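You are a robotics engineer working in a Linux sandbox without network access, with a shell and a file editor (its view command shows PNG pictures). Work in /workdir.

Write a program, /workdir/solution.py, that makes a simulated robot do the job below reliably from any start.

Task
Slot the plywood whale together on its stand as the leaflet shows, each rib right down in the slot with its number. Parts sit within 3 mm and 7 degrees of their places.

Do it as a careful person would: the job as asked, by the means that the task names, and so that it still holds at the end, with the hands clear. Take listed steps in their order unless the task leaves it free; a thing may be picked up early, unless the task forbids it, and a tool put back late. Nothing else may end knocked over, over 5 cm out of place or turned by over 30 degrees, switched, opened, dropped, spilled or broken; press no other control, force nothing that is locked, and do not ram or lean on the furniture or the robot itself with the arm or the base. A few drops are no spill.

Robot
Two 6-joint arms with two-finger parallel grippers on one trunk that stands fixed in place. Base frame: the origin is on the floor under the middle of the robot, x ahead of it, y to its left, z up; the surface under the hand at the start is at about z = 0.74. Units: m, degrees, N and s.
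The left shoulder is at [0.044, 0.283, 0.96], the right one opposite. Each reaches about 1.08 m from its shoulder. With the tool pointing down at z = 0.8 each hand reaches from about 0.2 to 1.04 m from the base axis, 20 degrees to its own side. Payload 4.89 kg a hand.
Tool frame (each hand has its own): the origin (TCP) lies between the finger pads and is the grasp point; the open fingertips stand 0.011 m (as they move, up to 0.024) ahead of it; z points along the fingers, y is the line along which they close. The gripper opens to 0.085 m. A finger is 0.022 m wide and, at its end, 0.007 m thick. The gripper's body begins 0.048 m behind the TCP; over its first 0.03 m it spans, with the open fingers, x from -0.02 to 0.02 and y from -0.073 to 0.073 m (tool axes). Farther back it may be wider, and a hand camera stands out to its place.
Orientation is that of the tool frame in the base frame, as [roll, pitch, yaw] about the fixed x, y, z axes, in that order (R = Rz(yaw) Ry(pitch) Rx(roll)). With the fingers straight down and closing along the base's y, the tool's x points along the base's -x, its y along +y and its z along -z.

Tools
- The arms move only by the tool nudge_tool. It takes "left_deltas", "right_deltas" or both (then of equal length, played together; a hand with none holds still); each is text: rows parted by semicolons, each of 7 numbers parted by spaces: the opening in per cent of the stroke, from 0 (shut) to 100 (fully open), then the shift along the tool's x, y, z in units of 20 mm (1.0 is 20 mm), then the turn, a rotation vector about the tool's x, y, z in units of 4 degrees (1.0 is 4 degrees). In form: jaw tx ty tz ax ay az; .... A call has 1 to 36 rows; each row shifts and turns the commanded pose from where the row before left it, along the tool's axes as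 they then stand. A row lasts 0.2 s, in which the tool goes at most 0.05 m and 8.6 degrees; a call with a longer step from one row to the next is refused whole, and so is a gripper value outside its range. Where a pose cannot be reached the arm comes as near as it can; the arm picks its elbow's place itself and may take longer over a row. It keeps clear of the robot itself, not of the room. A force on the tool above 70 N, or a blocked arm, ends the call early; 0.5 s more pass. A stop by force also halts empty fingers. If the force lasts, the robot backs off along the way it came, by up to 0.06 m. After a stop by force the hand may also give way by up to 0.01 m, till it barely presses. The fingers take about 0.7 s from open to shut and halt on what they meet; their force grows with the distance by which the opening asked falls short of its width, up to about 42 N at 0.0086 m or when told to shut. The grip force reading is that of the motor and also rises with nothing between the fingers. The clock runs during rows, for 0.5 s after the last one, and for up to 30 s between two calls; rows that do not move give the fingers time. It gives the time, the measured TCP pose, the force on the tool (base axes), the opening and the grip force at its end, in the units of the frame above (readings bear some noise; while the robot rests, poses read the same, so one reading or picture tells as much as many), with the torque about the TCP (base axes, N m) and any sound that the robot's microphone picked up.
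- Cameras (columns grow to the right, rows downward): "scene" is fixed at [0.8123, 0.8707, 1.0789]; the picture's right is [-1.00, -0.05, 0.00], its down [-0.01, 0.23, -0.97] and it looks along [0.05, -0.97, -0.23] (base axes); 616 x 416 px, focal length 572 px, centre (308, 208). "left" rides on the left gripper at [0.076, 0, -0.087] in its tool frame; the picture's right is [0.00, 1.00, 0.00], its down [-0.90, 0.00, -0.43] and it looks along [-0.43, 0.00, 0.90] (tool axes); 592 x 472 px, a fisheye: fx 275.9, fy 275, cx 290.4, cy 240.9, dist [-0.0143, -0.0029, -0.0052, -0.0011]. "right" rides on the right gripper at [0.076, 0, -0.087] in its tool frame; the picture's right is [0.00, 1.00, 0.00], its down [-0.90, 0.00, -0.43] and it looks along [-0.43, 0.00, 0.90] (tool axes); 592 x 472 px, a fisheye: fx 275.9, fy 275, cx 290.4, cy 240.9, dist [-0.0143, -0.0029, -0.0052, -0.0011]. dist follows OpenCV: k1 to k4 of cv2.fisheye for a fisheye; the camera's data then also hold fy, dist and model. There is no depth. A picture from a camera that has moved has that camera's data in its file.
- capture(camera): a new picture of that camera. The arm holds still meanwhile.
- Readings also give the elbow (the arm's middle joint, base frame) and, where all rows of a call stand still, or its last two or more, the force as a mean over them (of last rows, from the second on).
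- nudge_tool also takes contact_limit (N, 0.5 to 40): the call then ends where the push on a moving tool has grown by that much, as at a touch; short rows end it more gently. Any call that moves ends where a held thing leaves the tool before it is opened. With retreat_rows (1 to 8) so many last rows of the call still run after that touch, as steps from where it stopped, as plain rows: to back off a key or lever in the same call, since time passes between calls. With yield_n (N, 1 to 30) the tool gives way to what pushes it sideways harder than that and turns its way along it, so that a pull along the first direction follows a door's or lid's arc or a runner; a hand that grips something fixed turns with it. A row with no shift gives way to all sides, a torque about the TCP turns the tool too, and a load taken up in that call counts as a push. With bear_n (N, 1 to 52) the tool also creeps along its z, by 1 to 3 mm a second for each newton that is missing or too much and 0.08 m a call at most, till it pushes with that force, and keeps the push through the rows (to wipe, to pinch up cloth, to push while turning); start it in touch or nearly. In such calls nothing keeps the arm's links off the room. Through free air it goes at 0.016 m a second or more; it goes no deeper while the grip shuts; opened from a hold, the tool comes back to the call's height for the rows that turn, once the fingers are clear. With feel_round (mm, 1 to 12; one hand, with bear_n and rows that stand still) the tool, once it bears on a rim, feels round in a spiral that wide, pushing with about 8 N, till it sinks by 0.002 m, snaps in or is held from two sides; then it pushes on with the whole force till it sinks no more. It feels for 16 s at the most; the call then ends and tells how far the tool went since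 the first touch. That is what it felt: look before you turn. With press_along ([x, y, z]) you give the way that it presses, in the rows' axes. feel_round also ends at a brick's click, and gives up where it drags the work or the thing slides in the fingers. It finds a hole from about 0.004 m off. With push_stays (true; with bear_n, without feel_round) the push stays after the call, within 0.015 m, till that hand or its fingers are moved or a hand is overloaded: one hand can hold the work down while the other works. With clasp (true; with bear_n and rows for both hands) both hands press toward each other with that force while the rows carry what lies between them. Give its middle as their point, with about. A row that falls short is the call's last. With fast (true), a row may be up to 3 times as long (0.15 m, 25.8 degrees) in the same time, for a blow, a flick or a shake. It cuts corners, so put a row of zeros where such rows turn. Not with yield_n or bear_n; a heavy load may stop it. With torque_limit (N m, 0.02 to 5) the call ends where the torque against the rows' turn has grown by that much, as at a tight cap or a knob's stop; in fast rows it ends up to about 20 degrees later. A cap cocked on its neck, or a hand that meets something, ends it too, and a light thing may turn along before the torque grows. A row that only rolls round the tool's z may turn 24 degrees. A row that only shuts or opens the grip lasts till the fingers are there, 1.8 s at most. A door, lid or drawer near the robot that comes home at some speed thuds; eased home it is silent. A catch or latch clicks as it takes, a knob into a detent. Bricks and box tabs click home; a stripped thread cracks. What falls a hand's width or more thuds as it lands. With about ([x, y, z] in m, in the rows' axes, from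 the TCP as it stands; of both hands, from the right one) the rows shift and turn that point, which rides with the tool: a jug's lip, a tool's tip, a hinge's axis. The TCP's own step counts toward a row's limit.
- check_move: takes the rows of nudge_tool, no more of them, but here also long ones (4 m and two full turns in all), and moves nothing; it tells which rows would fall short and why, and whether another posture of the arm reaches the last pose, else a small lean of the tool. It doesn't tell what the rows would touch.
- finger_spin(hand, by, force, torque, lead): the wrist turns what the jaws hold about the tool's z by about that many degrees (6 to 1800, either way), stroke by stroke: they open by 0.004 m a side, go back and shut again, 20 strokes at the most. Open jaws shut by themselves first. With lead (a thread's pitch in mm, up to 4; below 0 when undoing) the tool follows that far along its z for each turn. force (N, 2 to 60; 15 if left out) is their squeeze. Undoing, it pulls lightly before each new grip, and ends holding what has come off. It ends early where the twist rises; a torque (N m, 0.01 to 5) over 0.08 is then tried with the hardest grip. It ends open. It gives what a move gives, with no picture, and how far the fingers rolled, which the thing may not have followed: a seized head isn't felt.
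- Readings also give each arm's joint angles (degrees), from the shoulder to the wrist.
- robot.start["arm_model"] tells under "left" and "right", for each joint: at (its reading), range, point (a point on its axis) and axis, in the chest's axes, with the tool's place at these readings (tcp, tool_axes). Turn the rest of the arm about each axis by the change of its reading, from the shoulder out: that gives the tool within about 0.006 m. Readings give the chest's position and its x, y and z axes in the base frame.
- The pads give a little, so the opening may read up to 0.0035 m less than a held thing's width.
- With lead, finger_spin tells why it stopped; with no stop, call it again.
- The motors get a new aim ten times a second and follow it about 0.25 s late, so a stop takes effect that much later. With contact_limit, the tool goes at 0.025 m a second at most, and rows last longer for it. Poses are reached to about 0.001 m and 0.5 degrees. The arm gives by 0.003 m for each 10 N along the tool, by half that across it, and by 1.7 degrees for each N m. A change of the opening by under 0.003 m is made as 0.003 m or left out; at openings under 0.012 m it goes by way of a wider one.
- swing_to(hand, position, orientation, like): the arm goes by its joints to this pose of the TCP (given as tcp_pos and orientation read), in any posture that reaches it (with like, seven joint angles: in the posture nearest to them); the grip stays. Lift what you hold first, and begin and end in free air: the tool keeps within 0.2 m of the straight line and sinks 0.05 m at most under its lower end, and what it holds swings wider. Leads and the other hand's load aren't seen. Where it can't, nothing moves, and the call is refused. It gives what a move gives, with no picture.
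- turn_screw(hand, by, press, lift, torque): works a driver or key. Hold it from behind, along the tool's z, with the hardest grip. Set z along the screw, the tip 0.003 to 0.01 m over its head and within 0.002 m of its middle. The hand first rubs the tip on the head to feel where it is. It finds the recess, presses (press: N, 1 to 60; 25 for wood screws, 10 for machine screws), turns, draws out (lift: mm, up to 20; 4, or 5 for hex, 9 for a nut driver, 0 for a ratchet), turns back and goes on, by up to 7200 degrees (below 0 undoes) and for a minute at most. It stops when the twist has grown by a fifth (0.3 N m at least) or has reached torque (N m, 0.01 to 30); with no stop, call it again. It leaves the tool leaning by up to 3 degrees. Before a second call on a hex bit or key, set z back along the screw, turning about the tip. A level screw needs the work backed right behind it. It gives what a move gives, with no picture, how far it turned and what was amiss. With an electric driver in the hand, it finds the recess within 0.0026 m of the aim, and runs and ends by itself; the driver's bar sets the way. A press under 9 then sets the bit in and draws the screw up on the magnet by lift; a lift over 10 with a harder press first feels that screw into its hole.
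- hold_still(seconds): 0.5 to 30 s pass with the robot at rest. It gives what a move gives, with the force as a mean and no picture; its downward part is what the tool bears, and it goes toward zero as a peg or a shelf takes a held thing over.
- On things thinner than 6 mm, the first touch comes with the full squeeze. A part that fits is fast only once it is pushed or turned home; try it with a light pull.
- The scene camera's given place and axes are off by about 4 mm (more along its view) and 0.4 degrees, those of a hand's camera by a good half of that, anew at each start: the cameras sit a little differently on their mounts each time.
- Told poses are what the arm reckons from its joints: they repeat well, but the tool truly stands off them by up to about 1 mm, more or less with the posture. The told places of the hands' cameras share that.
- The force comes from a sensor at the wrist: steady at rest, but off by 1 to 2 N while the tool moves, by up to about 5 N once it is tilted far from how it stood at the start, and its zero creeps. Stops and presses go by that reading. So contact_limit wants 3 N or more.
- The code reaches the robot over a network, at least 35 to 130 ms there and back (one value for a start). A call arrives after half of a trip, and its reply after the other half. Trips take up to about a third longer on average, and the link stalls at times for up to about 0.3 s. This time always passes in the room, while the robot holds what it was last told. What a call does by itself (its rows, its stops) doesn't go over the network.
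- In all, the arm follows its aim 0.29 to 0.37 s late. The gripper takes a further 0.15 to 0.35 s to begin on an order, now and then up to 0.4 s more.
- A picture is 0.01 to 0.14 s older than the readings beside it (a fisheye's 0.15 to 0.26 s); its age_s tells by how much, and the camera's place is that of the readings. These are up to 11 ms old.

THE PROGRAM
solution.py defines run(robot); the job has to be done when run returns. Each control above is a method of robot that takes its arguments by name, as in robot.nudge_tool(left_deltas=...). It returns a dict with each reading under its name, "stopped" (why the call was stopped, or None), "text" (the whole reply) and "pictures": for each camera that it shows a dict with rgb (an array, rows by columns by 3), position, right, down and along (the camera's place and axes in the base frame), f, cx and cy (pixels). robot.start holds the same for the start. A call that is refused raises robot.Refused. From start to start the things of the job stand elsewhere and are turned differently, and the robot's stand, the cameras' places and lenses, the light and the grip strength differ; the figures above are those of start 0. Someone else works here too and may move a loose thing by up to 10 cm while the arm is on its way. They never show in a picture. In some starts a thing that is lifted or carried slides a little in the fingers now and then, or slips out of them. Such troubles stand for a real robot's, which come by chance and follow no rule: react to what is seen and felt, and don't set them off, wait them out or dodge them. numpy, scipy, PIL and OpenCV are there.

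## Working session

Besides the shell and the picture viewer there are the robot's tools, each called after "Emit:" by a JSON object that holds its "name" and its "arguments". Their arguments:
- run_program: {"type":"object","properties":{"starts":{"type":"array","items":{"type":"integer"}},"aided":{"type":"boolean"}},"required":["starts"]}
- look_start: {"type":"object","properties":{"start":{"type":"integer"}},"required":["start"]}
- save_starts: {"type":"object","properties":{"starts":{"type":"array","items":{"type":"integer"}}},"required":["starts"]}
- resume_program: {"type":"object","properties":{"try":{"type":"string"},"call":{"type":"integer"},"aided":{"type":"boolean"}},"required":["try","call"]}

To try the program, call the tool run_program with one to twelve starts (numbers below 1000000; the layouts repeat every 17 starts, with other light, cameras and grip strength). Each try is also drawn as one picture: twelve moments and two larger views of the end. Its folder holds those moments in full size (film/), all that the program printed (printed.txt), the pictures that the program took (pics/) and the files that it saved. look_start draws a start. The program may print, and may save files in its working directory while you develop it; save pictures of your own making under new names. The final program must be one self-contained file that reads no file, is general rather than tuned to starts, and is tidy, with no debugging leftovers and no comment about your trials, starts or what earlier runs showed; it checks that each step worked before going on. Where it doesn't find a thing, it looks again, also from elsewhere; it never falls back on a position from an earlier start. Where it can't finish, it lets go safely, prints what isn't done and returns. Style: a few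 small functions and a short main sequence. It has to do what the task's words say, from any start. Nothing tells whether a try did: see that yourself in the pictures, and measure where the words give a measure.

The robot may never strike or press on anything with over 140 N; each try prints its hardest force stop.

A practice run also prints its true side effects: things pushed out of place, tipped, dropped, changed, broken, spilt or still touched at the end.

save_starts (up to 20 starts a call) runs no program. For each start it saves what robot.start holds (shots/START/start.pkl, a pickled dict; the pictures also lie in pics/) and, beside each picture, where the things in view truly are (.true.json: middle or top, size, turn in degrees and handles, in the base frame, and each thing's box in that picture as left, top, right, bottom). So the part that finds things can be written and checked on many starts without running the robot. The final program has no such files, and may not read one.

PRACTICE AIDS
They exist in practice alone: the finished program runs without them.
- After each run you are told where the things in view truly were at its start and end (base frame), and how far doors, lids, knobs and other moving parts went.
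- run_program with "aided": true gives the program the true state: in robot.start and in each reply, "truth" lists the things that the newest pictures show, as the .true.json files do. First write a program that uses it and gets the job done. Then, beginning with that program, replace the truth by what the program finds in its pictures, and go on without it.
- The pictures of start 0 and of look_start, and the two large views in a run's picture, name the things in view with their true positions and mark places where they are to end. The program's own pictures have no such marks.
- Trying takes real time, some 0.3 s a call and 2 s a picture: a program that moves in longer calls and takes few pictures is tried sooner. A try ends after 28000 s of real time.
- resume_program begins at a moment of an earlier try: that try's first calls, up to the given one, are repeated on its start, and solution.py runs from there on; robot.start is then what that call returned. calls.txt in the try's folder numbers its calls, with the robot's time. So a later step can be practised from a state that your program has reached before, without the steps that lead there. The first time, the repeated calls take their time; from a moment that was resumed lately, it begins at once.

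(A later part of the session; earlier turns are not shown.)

```bash
cd /workdir; ls; cat build.sh; wc -l src/*.py dev.py; cat src/a_geom.py
```

```text
__pycache__
ba.py
body.py
build.sh
cal4.pkl
cal_008.pkl
cal_011.pkl
core.py
dev.py
fit.py
kin.py
models.py
mot.py
o1.txt
o2.txt
pics
reach.py
reach2.py
rect.py
runs
shape.py
shots
solution.py
spine.pkl
src
start0
t1.py
t2.py
t3.py
t4.py
tr.py
v
whale.py
#!/bin/sh
cd /workdir && cat src/[a-z]_*.py > whale.py && python -c "import whale"
  230 src/a_geom.py
  120 src/b_vision.py
  111 src/c_arm.py
   95 src/d_bench.py
  174 src/f_job.py
  132 dev.py
  862 total
"""Slot the plywood whale together on its stand.

Every thing is modelled as a flat outline with a thickness. The hand cameras find the things by colour and
then fit these models to the edges in their pictures. One hand carries a part over its place, both cameras
measure part and place together, and the part is lowered by feel. Poses are 4 x 4 matrices in metres;
outlines and small steps are in millimetres and degrees.
"""
import functools
import itertools

import cv2
import numpy as np
from numpy.linalg import inv, norm
from scipy.ndimage import gaussian_filter1d
from scipy.spatial.transform import Rotation

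MM = 1e-3
TABLE = 0.74
ON_TABLE, IN_GROOVE = (6, 6, 0.1, 0.01, 0.01, 3), (0.2, 0.3, 3, 0.6, 0.3, 1)
IN_HAND, IN_SEAT = (4, 0.5, 4, 1, 5, 1), (0.6, 0.6, 0.6, 0.6, 0.6, 0.6)
OF_MOUNT, OF_VIEW = (3, 3, 3, 0.4, 0.4, 0.4), (0.4, 0.4, 0.4, 0.08, 0.08, 0.08)


class Trouble(Exception):
    """A step did not work out."""


# ---------------------------------------------------------------- poses

def shift(x=0.0, y=0.0, z=0.0):
    """A pose shifted by millimetres."""
    pose = np.eye(4)
    pose[:3, 3] = x * MM, y * MM, z * MM
    return pose


def turn(x=0.0, y=0.0, z=0.0):
    """A pose turned by a rotation vector in degrees."""
    pose = np.eye(4)
    pose[:3, :3] = cv2.Rodrigues(np.radians([x, y, z], dtype=float))[0]
    return pose


def nudged(pose, step):
    """The pose shifted and turned about its own origin, by a step in the outer axes."""
    return shift(*(pose[:3, 3] / MM + step[:3])) @ turn(*step[3:]) @ shift(*-pose[:3, 3] / MM) @ pose


def offset(start, goal):
    """The step from one pose to another, in the axes of the first."""
    pose = inv(start) @ goal
    return np.r_[pose[:3, 3] / MM, Rotation.from_matrix(pose[:3, :3]).as_rotvec(degrees=True)]


def near(pose, other, distance, angle):
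    step = offset(pose, other)
    return norm(step[:3]) < distance and norm(step[3:]) < angle


def apply(pose, points):
    return points @ pose[:3, :3].T + pose[:3, 3]


def unit(vectors):
    return vectors / (norm(vectors, axis=-1, keepdims=True) + 1e-12)


def heading(direction):
    return np.degrees(np.arctan2(direction[1], direction[0]))


# ---------------------------------------------------------------- shapes

class Plate:
    """An outline in the x-y plane, with holes, drawn out to both sides along z."""

    CELL, RIM = 0.25 * MM, 40 * MM

    def __init__(self, outline, thick=6.0, holes=(), creases=False, spacing=2.0):
        loops = [np.array(loop, float) * MM for loop in (outline, *holes)]
        self.half = thick * MM / 2
        self.low, self.high = np.r_[loops[0].min(0), -self.half], np.r_[loops[0].max(0), self.half]
        self.centre, self.radius = (self.low + self.high) / 2, norm(self.high - self.low) / 2
        self.corner = self.low[:2] - self.RIM
        mask = np.zeros(((self.high - self.low + 2 * self.RIM)[1::-1] / self.CELL).astype(int), np.uint8)
        cv2.fillPoly(mask, [np.int32((loop - self.corner) / self.CELL * 16) for loop in loops], 1, shift=4)
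        self.field = (cv2.distanceTransform(1 - mask, cv2.DIST_L2, 5)
                      - cv2.distanceTransform(mask, cv2.DIST_L2, 5)) * self.CELL
        rows = list(self.edges(loops[0], 1, creases, spacing * MM))
        rows += [row for loop in loops[1:] for row in self.edges(loop, -1, True, MM)]
        self.points, self.along, self.face_a, self.face_b, self.crease = map(np.array, zip(*rows))

    def edges(self, loop, sense, creases, spacing):
        """Edge points: place, direction, the two faces' normals, and if the edge shows between those faces."""
        z = np.array([0, 0, 1.0])
        loop = np.c_[loop, np.zeros(len(loop))]
        sides = np.roll(loop, -1, 0) - loop
        outward = np.cross(unit(sides), z) * sense * np.sign(np.cross(loop, sides)[:, 2].sum())

        def shares(length):
            count = int(np.ceil(length / spacing))
            return (np.arange(count) + 0.5) / count

        for k, (corner, side) in enumerate(zip(loop, sides)):
            for share, face in itertools.product(shares(norm(side)), (z, -z)):
                yield corner + share * side + face * self.half, unit(side), face, outward[k], creases
            if outward[k - 1] @ side < 0:
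                sharp = creases and outward[k - 1] @ outward[k] < 0.5
                for share in shares(2 * self.half):
                    yield corner + z * self.half * (2 * share - 1), z, outward[k - 1], outward[k], sharp

    def flat_distance(self, points):
        """How far points lie outside the outline; below zero inside it."""
        cells = ((points[..., :2] - self.corner) / self.CELL + 0.5).astype(int)
        rows, columns = self.field.shape
        return self.field[cells[..., 1].clip(0, rows - 1), cells[..., 0].clip(0, columns - 1)]

    def distance(self, points):
        flat, deep = self.flat_distance(points), abs(points[..., 2]) - self.half
        return np.where((flat > 0) & (deep > 0), np.hypot(flat, deep), np.maximum(flat, deep))

    def hit(self, eye, rays):
        """How far each ray goes till it enters the plate; infinite if it misses."""
        ends = (np.array([self.low, self.high])[:, None] - eye) / (rays + 1e-12)
        enter, leave = np.maximum(ends.min(0).max(1), 30 * MM), ends.max(0).min(1)
        depth = np.full(len(rays), np.inf)
        through = np.flatnonzero(leave > enter)
        if len(through):
            steps = enter[through, None] + (leave - enter)[through, None] * np.linspace(0.001, 0.999, 32)
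            inside = self.flat_distance(eye + steps[..., None] * rays[through, None]) < 0
            depth[through] = np.where(inside, steps, np.inf).min(1)
        return depth


def gap(shapes, others):
    """The least distance in mm, up to 40, between two lists of (plate, pose)."""
    least = Plate.RIM
    for (a, pose_a), (b, pose_b) in itertools.product(shapes, others):
        if norm(apply(pose_a, a.centre) - apply(pose_b, b.centre)) - a.radius - b.radius < least:
            relative = inv(pose_a) @ pose_b
            least = min(least, a.distance(apply(relative, b.points)).min(),
                        b.distance(apply(inv(relative), a.points)).min())
    return least / MM


class Thing:
    """Something that rides on its base, as a rib does on a rack, a hand or the spine.

    Its play tells how far it may be off its local pose, along and about the axes of the base.
    """

    def __init__(self, name, plate=None, base=None, local=None):
        self.name, self.plate, self.base, self.local = name, plate, base, local
        self.play = ON_TABLE

    @property
    def pose(self):
        return self.base.pose @ self.local if self.base else self.local

    @property
    def shape(self):
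        return self.plate, self.pose

    def rides_on(self, other):
        return self is other or bool(self.base and self.base.rides_on(other))

    def hand_to(self, base, play):
        self.base, self.local, self.play = base, inv(base.pose) @ self.pose if base else self.pose, play


# ---------------------------------------------------------------- the kit's outlines

def mirrored(half):
    return [*half, *[(-x, y) for x, y in half[::-1] if x]]


def box(left, right, bottom, top):
    return [(left, bottom), (right, bottom), (right, top), (left, top)]


def slot(x, end, first, second):
    """A slot for 6 mm ply with a chamfered mouth, whose lips lie at the heights first and second."""
    way = np.sign(first - end)
    neck = way * min(way * first, way * second) - way * 4.8
    return [(x + way * dx, y) for dx, y in
            ((5.1, first), (3.15, neck), (3.15, end), (-3.15, end), (-3.15, neck), (-5.1, second))]


def rib_outline(width, height):
    """The origin is the end of the slot."""
    angles = np.radians(np.arange(-90, 91, 6))
    xs = width / 2 * np.cos(angles).clip(1e-9) ** 0.84
    ys = height * (0.535 * np.sign(angles) * abs(np.sin(angles)) ** 0.84 - 0.035)
    bottom = -height / 2
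    return mirrored([(3.15, 0), (3.15, bottom + 4.5), (5.2, bottom), (max(np.interp(bottom, ys, xs), 5.5), bottom),
                     *[(x, y) for x, y in zip(xs[:-1], ys) if y > bottom + 0.3 and x > 6], (0, -bottom)])


def stand_outline():
    angles = np.radians(np.arange(0, 91, 15))
    corner = np.c_[115 + 20 * np.cos(angles), 32 + 20 * np.sin(angles)]
    return np.r_[corner, corner[::-1] * [-1, 1], -corner, corner[::-1] * [1, -1]]


def grooved(half_width, grooves):
    """The section of a rack; the origin is on the floor of the grooves."""
    cuts = [(x + dx, y) for x in grooves[::-1] for dx, y in ((3.3, 14), (3.3, 0), (-3.3, 0), (-3.3, 14))]
    return [(-half_width, -6), (half_width, -6), (half_width, 14), *cuts, (-half_width, 14)]


RIB_SIZES = [(96, 94), (89, 90), (81.5, 85), (74, 78), (67, 71), (60, 64), (53, 58), (46, 51), (39, 44), (32, 37)]
# The spine's slots from the head on, the spout's first: place, end, and the heights of the two lips.
SLOTS = [(-131.1, 46.0, 65.3, 62.8), (-103.4, 20.0, 64.4, 66.2), (-77.4, 17.7, 59.3, 62.3), (-51.4, 14.6, 53.1, 56.6),
         (-25.2, 11.7, 47.0, 50.0), (1.0, 8.8, 41.9, 43.8), (26.9, 7.2, 37.2, 39.2), (53.0, 7.0, 34.6, 35.5),
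         (79.0, 9.4, 34.4, 34.5), (105.0, 13.8, 36.1, 35.3), (131.0, 20.1, 38.7, 37.1)]
POST_AT, NOTCH_HEIGHT, TENON_AT = 91, 58, (187.1, 67.8)
SPINE = [(-167.9, 21.5), (-166.1, 7.6), (-161.5, -5.2), (-153.9, -15.8), (-143.5, -23.2), (-131.2, -27.6),
         (-111.1, -30.1), *slot(-POST_AT, 0, -30.7, -30.7), (-61, -30.9), (-21, -28.8), (18.8, -25.2),
         (48.7, -21.2), (68.5, -17.1), *slot(POST_AT, 0, -12.7, -9.7), (117.7, -1.5), (137.3, 6.5), (156.8, 16.5),
         (174.3, 27.5), (187.7, 40.2), (196, 52.6), (201.4, 64.9), (201.2, 67.8), (196.1, 67.8), (196.1, 77.7),
         (194, 81.6), (180.2, 81.6), (178.1, 77.7), (178.1, 67.8), (171.2, 67.8), (168.6, 60.2), (163, 52.9),
         (155.3, 45.5), (145.6, 40.5), *[point for cut in SLOTS[::-1] for point in slot(*cut)],
         (-145.8, 58.8), (-155.4, 51.2), (-162.9, 40.8), (-166.8, 30.6)]
POST = mirrored([(12, -15), (12, 0), (23, 0), (23, 5), (16, 21), (14, 66), (12, 70), (5, 70), (3.15, 65), (3.15, 57)])
SPOUT = mirrored([(3.15, 0), (3.15, -8.3), (5.3, -12.9), (11.8, -12.9), (11, 13), (11.4, 19.7), (12.4, 24.1),
                  (14.9, 26.5), (19, 27.6), (21.4, 27.1), (24.3, 24.3), (25.8, 24.2), (27.9, 27.8), (27.9, 33.1),
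                  (25, 38.4), (21.1, 41.5), (18.5, 41.7), (12.3, 39.9), (10, 40.1), (7, 47), (0, 53)])
FLUKE = mirrored([(0, -21), (10, -19.8), (20, -15.7), (30, -10), (40, -1), (48, 10), (53, 20), (56, 37), (45, 32),
                  (34, 29), (20, 28), (12, 26.3), (0, 20.5)])
GROOVES = (-75, 0, 75)
```

```bash
cd /workdir; cat src/b_vision.py src/c_arm.py
```

```text
# ---------------------------------------------------------------- fitting outlines to pictures

class View(Thing):
    """A fisheye picture, with the pose of its camera and the shapes of the hands at that moment."""

    def __init__(self, picture, tool, mount, hands):
        super().__init__("view", None, Thing("tool", local=tool), mount)
        self.picture, self.hands = picture, hands
        self.rgb = picture["rgb"].astype(np.float32)
        self.middle, self.focal = np.array([picture["cx"], picture["cy"]]), np.array([picture["f"], picture["fy"]])

    def project(self, points):
        own = apply(inv(self.pose), points)
        across = np.hypot(own[..., 0], own[..., 1]) + 1e-12
        angle = np.minimum(np.arctan2(across, own[..., 2]), 1.35)
        scale = angle * np.polyval([*self.picture["dist"][::-1], 1], angle ** 2) / across
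        return own[..., :2] * scale[..., None] * self.focal + self.middle

    def shows(self, pixels):
        inside = (pixels > 5) & (pixels < np.array(self.rgb.shape[1::-1]) - 6)
        return inside.all(-1) & (norm(pixels - self.middle, axis=-1) < 278)


def sample(image, pixels):
    """An image's values at pixel places; zero outside it."""
    flat = pixels.reshape(-1, 2).astype(np.float32)
    padded = np.resize(flat, (len(flat) // 1024 + 1, 1024, 2))
    values = cv2.remap(image, padded, None, cv2.INTER_LINEAR).reshape(-1, *image.shape[2:])
    return values[:len(flat)].reshape(*pixels.shape[:-1], *image.shape[2:])


def hidden(eye, points, shapes, slack):
    """Which points lie more than slack behind any of the shapes."""
    rays, reach = unit(points - eye), norm(points - eye, axis=1)
    covered = np.zeros(len(points), bool)
    for plate, pose in shapes:
        covered |= plate.hit(apply(inv(pose), eye), rays @ pose[:3, :3]) < reach - slack
    return covered


def seen_edges(view, thing, scene):
    """The thing's edge points that show: places, pixels, normals in the picture, and pixels per metre along those."""
    plate, pose, eye = thing.plate, thing.pose, view.pose[:3, 3]
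    sight = unit(apply(inv(pose), eye) - plate.points)
    a, b = (sight * plate.face_a).sum(1), (sight * plate.face_b).sum(1)
    chosen = ((a * b < 0) | (plate.crease & (a > 0) & (b > 0))) & (abs((sight * plate.along).sum(1)) < 0.95)
    points, along = apply(pose, plate.points[chosen]), plate.along[chosen] @ pose[:3, :3].T
    across = unit(np.cross(along, points - eye))
    across *= np.sign((across @ pose[:3, :3] * (plate.face_a + plate.face_b)[chosen]).sum(1))[:, None]
    pixels = view.project(points)
    others = view.hands + [other.shape for other in scene if other is not thing]
    margin = across * norm(points - eye, axis=1)[:, None] * 0.008
    good = view.shows(pixels) & ~hidden(eye, points + 0.5 * MM * across, [thing.shape] + others, 1.5 * MM)
    for side in (margin, -margin):
        good[good] = ~hidden(eye, (points + side)[good], others, 5 * MM)
    points, pixels, along, across = points[good], pixels[good], along[good], across[good]
    normals = unit(view.project(points + along * 1e-5) - pixels)[:, ::-1] * [1, -1]
    slopes = ((view.project(points[:, None] + np.eye(3) * 1e-5) - pixels[:, None]) * normals[:, None]).sum(2) / 1e-5
    outward = np.sign((slopes * across).sum(1))[:, None]
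    return points, pixels, normals * outward, slopes * outward


def edge_offsets(view, pixels, normals, span):
    """For each edge point the likeliest edge within span: its offset in pixels and a weight for its strength."""
    steps = np.arange(-span - 2, span + 2.1, 0.5)
    tangents = normals[:, ::-1] * [1, -1]
    spots = (pixels[:, None, None] + steps[:, None, None] * normals[:, None, None]
             + np.array([-1.5, 0, 1.5])[:, None] * tangents[:, None, None])
    strength = norm(gaussian_filter1d(sample(view.rgb, spots).mean(2), 1.6, axis=1, order=1), axis=2)
    before, here, after, steps = strength[:, 3:-5], strength[:, 4:-4], strength[:, 5:-3], steps[4:-4]
    score = here * ((here >= before) & (here > after)) * np.exp(-2 * (steps / span) ** 2)
    at = np.arange(len(score)), score.argmax(1)
    fine = 0.25 * (before[at] - after[at]) / np.minimum(before[at] - 2 * here[at] + after[at], -1e-6)
    return steps[at[1]] + fine.clip(-0.25, 0.25), (score[at] > 0) * here[at] ** 2 / (here[at] ** 2 + 4)


def levers(node, points, slopes):
    """Pixels by which edge points move for each mm and degree that the node is nudged."""
    axes = node.base.pose[:3, :3] if node.base else np.eye(3)
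    return np.c_[slopes @ axes * MM, np.radians(np.cross(points - node.pose[:3, 3], slopes) @ axes)]


def fit(views, things, scene, freedoms, spans=(8, 6, 4, 3, 2, 2)):
    """Nudge groups of things and views, each within its spread, till the things' edges match the pictures."""
    stiffness = np.diag(1 / np.square([spread for _, spread in freedoms]).ravel())
    total = np.zeros(len(stiffness))
    for span in spans:
        rows, misses, weights = [], [], []
        for view, thing in itertools.product(views, things):
            points, pixels, normals, slopes = seen_edges(view, thing, scene)
            miss, weight = edge_offsets(view, pixels, normals, span)
            row = np.zeros((len(points), len(freedoms), 6))
            for k, (nodes, _) in enumerate(freedoms):
                for node in nodes:
                    if node is view or thing.rides_on(node):
                        row[:, k] += levers(node, points, -slopes if node is view else slopes)
            rows.append(row.reshape(-1, len(total)))
            misses.append(miss)
            weights.append(weight)
        rows, misses, weights = map(np.concatenate, (rows, misses, weights))
        step = np.zeros(len(total))
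        for _ in range(6):
            trust = 0.5 * weights / (1 + (4 * (misses - rows @ step) / span) ** 2) ** 2
            step = np.linalg.solve(rows.T * trust @ rows + stiffness, rows.T * trust @ misses - stiffness @ total)
        total += step
        for (nodes, _), share in zip(freedoms, step.reshape(-1, 6)):
            for node in nodes:
                node.local = nudged(node.local, share)


def match(views, thing, scene):
    """The share of the thing's visible edge points that lie on an edge in the pictures."""
    hits = []
    for view in views:
        _, pixels, normals, _ = seen_edges(view, thing, scene)
        miss, weight = edge_offsets(view, pixels, normals, 3)
        hits.extend(weight * (abs(miss) < 1))
    return np.sum(hits) / max(len(hits), 25)


# ---------------------------------------------------------------- the arms

DOWN = turn(y=180)
MOUNT = shift(75.7, 0, -87.3) @ turn(y=-25.5) @ turn(z=90)
SIDEWAYS = turn(z=90) @ turn(x=90)
STROKE = 85.3


def tip_ahead(width):
    """How far the fingertips stand ahead of the TCP at this opening."""
    return 24 - 13 * (width / STROKE) ** 2.5


@functools.lru_cache(None)
def hand_plates(width):
    """The gripper at this opening, as (plate, pose in the tool frame)."""
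    half, tip = width / 2, tip_ahead(width)
    finger = [(half + x, tip + z) for x, z in ((0, 0), (7, 0), (7, -6), (13, -6), (13, -38), (0, -38))]
    links = [(0, -45), (0.45 * half, -45), (half, tip - 38), (half + 14, tip - 36), (half + 31, tip - 44),
             (64 + half / 5, -62), (64 + half / 5, -92)]
    return [(Plate(finger, 22), SIDEWAYS), (Plate([(-x, z) for x, z in finger], 22), SIDEWAYS),
            (Plate(mirrored(links), 38, spacing=4), SIDEWAYS),
            (Plate(box(-58, 40, -260, -80), 80, spacing=6), turn(x=90)),
            (Plate(box(40, 98, -125, -78), 50, spacing=6), turn(x=90))]


def hand_shapes(pose, width):
    return [(plate, pose @ local) for plate, local in hand_plates(round(width))]


def swing_and_yaw(pose):
    """The tool's lean from straight down as a rotation vector, and its yaw."""
    axis = np.cross([0, 0, -1], pose[:3, 2])
    swing = unit(axis) * np.degrees(np.arctan2(norm(axis), -pose[2, 2]))
    return np.r_[swing[:2], heading((turn(*-swing) @ pose @ DOWN)[:3, 0])]


def between(start, goal, stride=30.0):
    """Poses from start to goal, at most stride mm apart; the yaw never passes through the back."""
    a, b = (np.r_[pose[:3, 3] / MM, swing_and_yaw(pose)] for pose in (start, goal))
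    count = int(np.ceil(max(norm((b - a)[:3]) / stride, norm((b - a)[3:]) / min(stride / 4, 7), 1e-6)))
    return [shift(*c[:3]) @ turn(*c[3:5]) @ turn(z=c[5]) @ DOWN for c in np.linspace(a, b, count + 1)[1:]]


class Arm(Thing):
    """One arm. Its pose is the measured TCP, and aim is the commanded one."""

    def __init__(self, robot, side):
        super().__init__(side)
        self.robot, self.sign = robot, 1 if side == "left" else -1
        self.shoulder = np.array(robot.start["chest position"]) + [0.06, 0.42 * self.sign, 0]
        self.camera = Thing("camera", None, self, MOUNT)
        self.read(robot.start)
        self.aim, self.jaw, self.other = self.pose, STROKE, None

    def read(self, reply):
        self.local = shift(*np.divide(reply[self.name + "_tcp_pos"], MM))
        self.local[:3, :3] = Rotation.from_euler("xyz", reply[self.name + "_orientation"], degrees=True).as_matrix()
        self.force, self.width = np.array(reply[self.name + "_wrist_force"]), reply[self.name + "_width"] / MM

    def spare_reach(self, pose):
        """How many mm the arm could stretch beyond this pose; below zero if it cannot take the pose."""
        wrist = pose[:3, 3] - 0.242 * pose[:3, 2] - self.shoulder
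        azimuth = np.radians(heading(wrist)) + self.sign * np.arcsin(0.134 / max(norm(wrist[:2]), 0.2))
        normal = np.array([-np.sin(azimuth), np.cos(azimuth), 0])
        link = unit(np.cross(pose[:3, 2], normal))
        forearm_end = wrist - 0.1 * link
        stretch = np.hypot(forearm_end @ [np.cos(azimuth), np.sin(azimuth), 0], forearm_end[2])
        roll = heading([pose[:3, 1] @ np.cross(link, pose[:3, 2]), pose[:3, 1] @ link])
        if abs(roll) > 160 or abs(pose[:3, 2] @ normal) > 0.96 or stretch < 0.25:
            return -1000
        return (0.817 - stretch) / MM

    def move(self, *goals, stride=30.0, rest=0, **options):
        """Go straight through the goals. Tells why the arm stopped early, if it did."""
        rows = []
        for goal in goals:
            if rows and near(self.aim, goal, 0.01, 0.01):
                continue
            rows += [np.zeros(6)] * (2 if rows else 0)
            for pose in between(self.aim, goal, stride):
                rows.append(offset(self.aim, pose) / [20, 20, 20, 4, 4, 4])
                self.aim = pose
        rows += [np.zeros(6)] * rest
        for first in range(0, len(rows), 36):
            text = "; ".join(" ".join(f"{value:.5f}" for value in (100 * self.jaw / STROKE, *row))
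                             for row in rows[first:first + 36])
            reply = self.robot.nudge_tool(**{self.name + "_deltas": text}, **options)
            self.read(reply)
            if reply["stopped"] or not near(self.aim, self.pose, 8, 4):
                self.aim = self.pose
                return reply["stopped"] or "fell short"
        return None

    def set_jaw(self, width):
        self.jaw = width
        self.move(rest=1)

    def look(self):
        picture = self.robot.capture(camera=self.name)["pictures"][self.name]
        axes, tool = np.array([picture["right"], picture["down"], picture["along"]]).T, self.pose.copy()
        tool[:3, :3] = Rotation.from_matrix(axes @ MOUNT[:3, :3].T).as_matrix()
        hands = [shape for arm in (self, self.other) for shape in hand_shapes(arm.pose, arm.width)]
        return View(picture, tool, self.camera.local, hands)

    def looking_at(self, point, azimuth, elevation, distance):
        """The tool pose from which the camera sees the point well clear of the fingers."""
        line = shift(*np.divide(point, MM)) @ turn(z=azimuth) @ turn(y=elevation)
        return line @ shift(x=-distance) @ turn(y=75) @ turn(z=90) @ inv(MOUNT)
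```

```bash
cd /workdir; cat src/d_bench.py src/f_job.py
```

```text
# ---------------------------------------------------------------- the bench: what is where, and the ways between

BERTH = 20


class Bench:
    """The two arms and all the things. A thing whose pose is not known is left out of the scene."""

    def __init__(self, robot):
        self.arms = self.left, self.right = Arm(robot, "left"), Arm(robot, "right")
        self.left.other, self.right.other = self.right, self.left
        self.stand = Thing("stand", Plate(stand_outline(), 24, [box(x - 3.2, x + 3.2, -12.25, 12.25)
                                                                for x in (-POST_AT, POST_AT)], True, 3))
        self.racks = [Thing("rack", Plate(grooved(95, GROOVES), 200, creases=True, spacing=4)) for _ in range(2)]
        self.posts = [Thing(f"post {k}", Plate(POST)) for k in (1, 2)]
        self.ribs = [Thing(f"rib {k}", Plate(rib_outline(*size))) for k, size in enumerate(RIB_SIZES, 1)]
        self.spine, self.spout = Thing("spine", Plate(SPINE)), Thing("spout", Plate(SPOUT))
        self.fluke = Thing("fluke", Plate(FLUKE, holes=[box(-3.15, 3.15, -9.15, 9.15)]))
        self.holder = Thing("holder", Plate(grooved(19, [0]), 160, creases=True, spacing=4))
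        self.block = Thing("block", Plate(box(-34, 34, -20, 20), 14, spacing=4))
        self.parts = [*self.posts, self.spine, *self.ribs, self.spout, self.fluke]
        self.seats = {post: Thing("seat", None, self.stand, shift(x, 0, 13) @ SIDEWAYS)
                      for post, x in zip(self.posts, (-POST_AT, POST_AT))}
        self.seats[self.spine] = Thing("seat", None, self.stand, shift(0, 0, 12 + NOTCH_HEIGHT) @ turn(x=90))
        for part, (x, end, _, _) in zip([self.spout, *self.ribs], SLOTS):
            self.seats[part] = Thing("seat", None, self.spine, shift(x, end) @ turn(y=90))
        self.seats[self.fluke] = Thing("seat", None, self.spine, shift(*TENON_AT) @ shift(y=3) @ inv(SIDEWAYS))

    @property
    def scene(self):
        things = [self.stand, *self.racks, self.holder, self.block, *self.parts]
        return [thing for thing in things if thing.local is not None]

    def room(self, arm, pose, width=None, without=()):
        """The least distance in mm from the hand at this pose, and from what it holds, to anything else."""
        moving = hand_shapes(pose, arm.jaw if width is None else width)
        moving += [(part.plate, pose @ part.local) for part in self.scene if part.base is arm and part not in without]
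        fixed = [thing.shape for thing in self.scene if thing.base is not arm and thing not in without]
        height = min(apply(at, plate.points)[:, 2].min() for plate, at in moving) - TABLE
        return min(gap(moving, fixed + hand_shapes(arm.other.pose, arm.other.width)), height / MM)

    def is_free(self, arm, corners, need):
        poses = [pose for a, b in zip(corners, corners[1:]) for pose in between(a, b, 12)]
        return all(arm.spare_reach(pose) > 3 for pose in poses) and all(self.room(arm, pose) > need for pose in poses)

    def ways_out(self, arm, pose, height):
        """Free ways from a pose up to a height, with a step aside first if something hangs over it."""
        need = min(self.room(arm, pose) - 2, BERTH)
        inward = unit((arm.shoulder - pose[:3, 3])[:2])
        asides = [np.zeros(3), -50 * pose[:3, 2], *(turn(z=angle)[:3, 0] * 50 for angle in range(0, 360, 45))]
        for aside, back in itertools.product(asides, (0, 60, 140)):
            first = shift(*aside) @ pose
            top = shift(*inward * back, max(height - first[2, 3], 0) / MM) @ first
            if self.room(arm, top) > BERTH and self.is_free(arm, [pose, first, top], need):
                yield [first, top]

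    def route(self, arm, goal):
        """Corners of a way to the goal that the arm can follow without touching anything, or None."""
        if self.is_free(arm, [arm.aim, goal], BERTH):
            return [goal]
        for rise in (0, 0.04, 0.08, 0.14):
            height = max(arm.aim[2, 3], goal[2, 3]) + rise
            ends = [itertools.islice(self.ways_out(arm, pose, height), 2) for pose in (arm.aim, goal)]
            for out, down in itertools.product(*ends):
                if self.is_free(arm, [out[1], down[1]], BERTH):
                    return [*out, *down[::-1], goal]
        return None

    def travel(self, arm, goal):
        way = self.route(arm, goal)
        stopped = arm.move(*way, rest=1) if way else "no free way"
        if stopped:
            raise Trouble(f"the {arm.name} arm did not get there: {stopped}")

    def park(self, arm):
        home = shift(480, 430 * arm.sign, 1040) @ DOWN
        if not near(arm.aim, home, 5, 5):
            self.travel(arm, home)

    def view_of(self, arm, point, azimuth, elevation, distance):
        """A picture of the point from about this direction and distance."""
        for further, higher, aside in itertools.product((0, 40, 90), (0, 12, -12), (0, 15, -15, 35, -35)):
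            pose = arm.looking_at(point, azimuth + aside, elevation + higher, distance + further)
            if arm.spare_reach(pose) > 10 and self.room(arm, pose) > BERTH + 5 and self.route(arm, pose):
                self.travel(arm, pose)
                return arm.look()
        raise Trouble(f"the {arm.name} hand has no place to look from")

    def track(self, views, things, spans=(8, 6, 4, 3, 2, 2)):
        """Bring the things, and what they stand on, up to date with new pictures."""
        loose = [thing for thing in self.scene if any(other.rides_on(thing) for other in things)]
        freedoms = [([thing], thing.play) for thing in loose] + [([view], OF_VIEW) for view in views]
        fit(views, loose, self.scene, freedoms, spans)


# ---------------------------------------------------------------- choosing a grip

FLIP = turn(y=180)
LIFT = 24


def middle(thing):
    return apply(thing.pose, thing.plate.centre)


def face_grips(part):
    """Ways to take a standing part by its faces: (merit, tool pose in the part's frame, width)."""
    plate = part.plate
    pad = np.array(list(itertools.product(range(-10, 11, 2), [0], range(-13, 24, 2)))) * MM
    rim = np.r_[plate.points[:, :2].T, [np.zeros(len(plate.points))]].T / MM
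    wide = plate.radius > 0.1
    for tilt in range(-60, 61, 10):
        slant = turn(z=tilt) @ turn(x=90)
        across, _, deep = (rim @ slant[:3, :3]).T
        for aside in np.arange(across.min() - 3, across.max() + 3, 8 if wide else 2):
            first = deep[abs(across - aside) < 11].min()
            for depth in (11, 14, 17, 20, 24, 28, 34):
                grip = slant @ shift(aside, 0, first + depth - 24)
                spots = apply(grip, pad)
                spots = spots[plate.flat_distance(spots) < 0]
                if len(spots) > 18:
                    lever = abs(spots[:, 0].mean() - np.median(plate.points[:, 0])) / plate.radius
                    yield 2 * np.log(len(spots)) - abs(tilt) / 25 - 3 * lever, grip, 6


def edge_grips():
    """Ways to take the lying fluke between its leading edge and its notch."""
    for tilt in (0, 10, -10, 20, -20, 30, -30):
        sink = 3.0 - 11 * np.sin(np.radians(abs(tilt))) / 2
        yield -abs(tilt) / 5, shift(0, 2.4, -sink + 0.5) @ turn(y=180 + tilt) @ shift(z=-tip_ahead(46.5)), 46.5


def entry_height(bench, part, seat):
    """How many mm over its seat the part first comes clear of what it is slotted into."""
    under = [thing.shape for thing in (bench.stand, bench.spine, *bench.posts)
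             if thing is not part and thing.rides_on(bench.stand)]
    return next(height for height in range(8, 150) if gap([(part.plate, shift(z=height) @ seat)], under) > 1) - 1


def choose_grip(bench, part):
    """The arm, the tool's pose on the part and the part's width there, such that the part can also be seated."""
    pose, seat = part.pose, bench.seats[part].pose
    upright = part is not bench.fluke
    seats = [seat] if part in (bench.spine, bench.fluke) else [seat, seat @ FLIP]
    hover = shift(z=entry_height(bench, part, seat) + 20)
    options = []
    for merit, grip, width in face_grips(part) if upright else edge_grips():
        for arm, grip, end in itertools.product(bench.arms, (grip, grip @ turn(z=180)), seats):
            if abs(swing_and_yaw(end @ grip)[2]) > (125 if part is bench.spine else 60):
                continue
            spare = min(map(arm.spare_reach, (pose @ grip, shift(z=LIFT) @ pose @ grip, end @ grip, hover @ end @ grip)))
            if spare > 8:
                crossing = max(0, -arm.sign * pose[1, 3])
                options.append((merit + min(spare, 40) / 20 - 15 * crossing, arm, grip, width, end))
    for _, arm, grip, width, end in sorted(options, key=lambda option: -option[0]):
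        others = [thing.shape for thing in bench.scene if thing is not part]
        held, seated, least = pose @ grip, end @ grip, 1.8 if upright else 0.2
        places = [(seated, width + 7, least), (held, width + 14, least), (shift(z=LIFT) @ held, width, 5)]
        places += [(at @ shift(z=-mm), width + 14 - 7 * (at is seated), least) for at in (held, seated) for mm in (20, 45)]
        if all(gap(hand_shapes(at, jaw), others) > least for at, jaw, least in places):
            return arm, grip, width
    raise Trouble("there is no grip within reach")


# ---------------------------------------------------------------- picking and placing

def pick(bench, part):
    arm = bench.left if part.pose[1, 3] > 0 else bench.right
    bench.park(arm.other)
    facing = heading(part.pose[:3, 2] * np.sign(part.pose[0, 2])) if part is not bench.fluke else 0
    view = bench.view_of(arm, middle(part), facing, 50, 150 + 900 * part.plate.radius)
    company = [other for other in bench.parts if part.base and other.base is part.base] or [part]
    bench.track([view], company)
    arm, grip, width = choose_grip(bench, part)
    bench.park(arm.other)
    arm.jaw = width + 14
    back = next(shift(z=-mm) for mm in range(20, 120, 4)
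                if gap(hand_shapes(grip @ shift(z=-mm), 0), [(part.plate, np.eye(4))]) > 15)
    bench.travel(arm, part.pose @ grip @ back)
    close = arm.look()
    bench.track([view, close], company, (4, 3, 2, 2))
    report("pick", bench, part, [view, close], arm, grip)
    stopped = arm.move(part.pose @ grip @ back, part.pose @ grip, stride=8, contact_limit=8)
    if stopped:
        raise Trouble("the fingers met something")
    arm.set_jaw(0)
    if abs(arm.width - width) > 3.5:
        raise Trouble("the fingers hold nothing")
    part.hand_to(arm, IN_HAND)
    arm.move(shift(z=LIFT) @ arm.aim, stride=8)
    return arm


def seat_pose(bench, part):
    """The part's seat, the way round that the part now is."""
    seat = bench.seats[part].pose
    return seat @ FLIP if seat[:3, 2] @ part.pose[:3, 2] < 0 else seat


def watch(bench, arm, part, point):
    """A picture of the part's face from the other hand."""
    own = -45 * arm.other.sign
    facing = (heading(part.pose[:3, 1 if part is bench.fluke else 2]) - own + 90) % 180 - 90 + own
    azimuth = facing + np.clip(own - facing, -20, 20)
    return bench.view_of(arm.other, point, azimuth, 30, 200 + 600 * part.plate.radius)


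def steer(arm, part, goal, **options):
    """Bring the held part to a pose, taking out what the arm is off its aim."""
    return arm.move(goal @ inv(part.pose) @ arm.aim, **options)


def insert(bench, arm, part, entry):
    seat = seat_pose(bench, part)
    for dx, dy in sorted(itertools.product(np.arange(-1, 1.1, 0.5), repeat=2), key=norm):
        aside = shift(*bench.stand.pose[:3, :2] @ [dx, dy])
        steer(arm, part, shift(z=entry + 2) @ aside @ seat, stride=5, rest=1)
        steer(arm, part, shift(z=entry + 2) @ aside @ seat, stride=5, rest=1)
        note("over", arm, part, seat)
        stopped = arm.move(shift(z=-7) @ arm.aim, stride=1, contact_limit=4)
        note("entered", arm, part, seat, stopped)
        if not stopped:
            break
    else:
        raise Trouble("it does not go in")
    for limit in (6, 12, 25):
        height = (part.pose[2, 3] - seat[2, 3]) / MM
        stopped = arm.move(shift(z=-height - 2) @ arm.aim, stride=2, contact_limit=limit)
        note("down", arm, part, seat, stopped)
        if (part.pose[2, 3] - seat[2, 3]) / MM < 1:
            break


def place(bench, arm, part):
    seat = bench.seats[part]
    ends = [seat.pose] if part in (bench.spine, bench.fluke) else [seat.pose, seat.pose @ FLIP]
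    end = min(ends, key=lambda end: abs(swing_and_yaw(end @ inv(part.local))[2]))
    entry = entry_height(bench, part, seat.pose)
    bench.travel(arm, shift(z=entry + 20) @ end @ inv(part.local))
    under = [other for other in (bench.stand, *bench.posts, bench.spine) if other.rides_on(bench.stand)]
    point = (middle(part) + seat.pose[:3, 3]) / 2
    views = [watch(bench, arm, part, point), arm.look()]
    before = part.local
    bench.track(views, [part, *under])
    report("hover", bench, part, views, arm, before)
    steer(arm, part, shift(z=entry + 5) @ seat_pose(bench, part), stride=8, rest=1)
    views = [arm.other.look(), arm.look()]
    before = part.local
    bench.track(views, [part, *under], (4, 3, 2, 2))
    report("low", bench, part, views, arm, before)
    insert(bench, arm, part, entry)
    width = arm.width
    arm.set_jaw(width + 8)
    part.base, part.local, part.play = seat.base, inv(seat.base.pose) @ seat_pose(bench, part), IN_SEAT
    arm.move(arm.aim @ shift(z=-55), stride=10)
    arm.jaw = STROKE
    views = [arm.other.look(), arm.look()]
    bench.track(views, [part, *under], (4, 3, 2, 2))
    report("seated", bench, part, views, arm, seat_pose(bench, part))


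def report(*_):
    pass


def note(*_):
    pass
```

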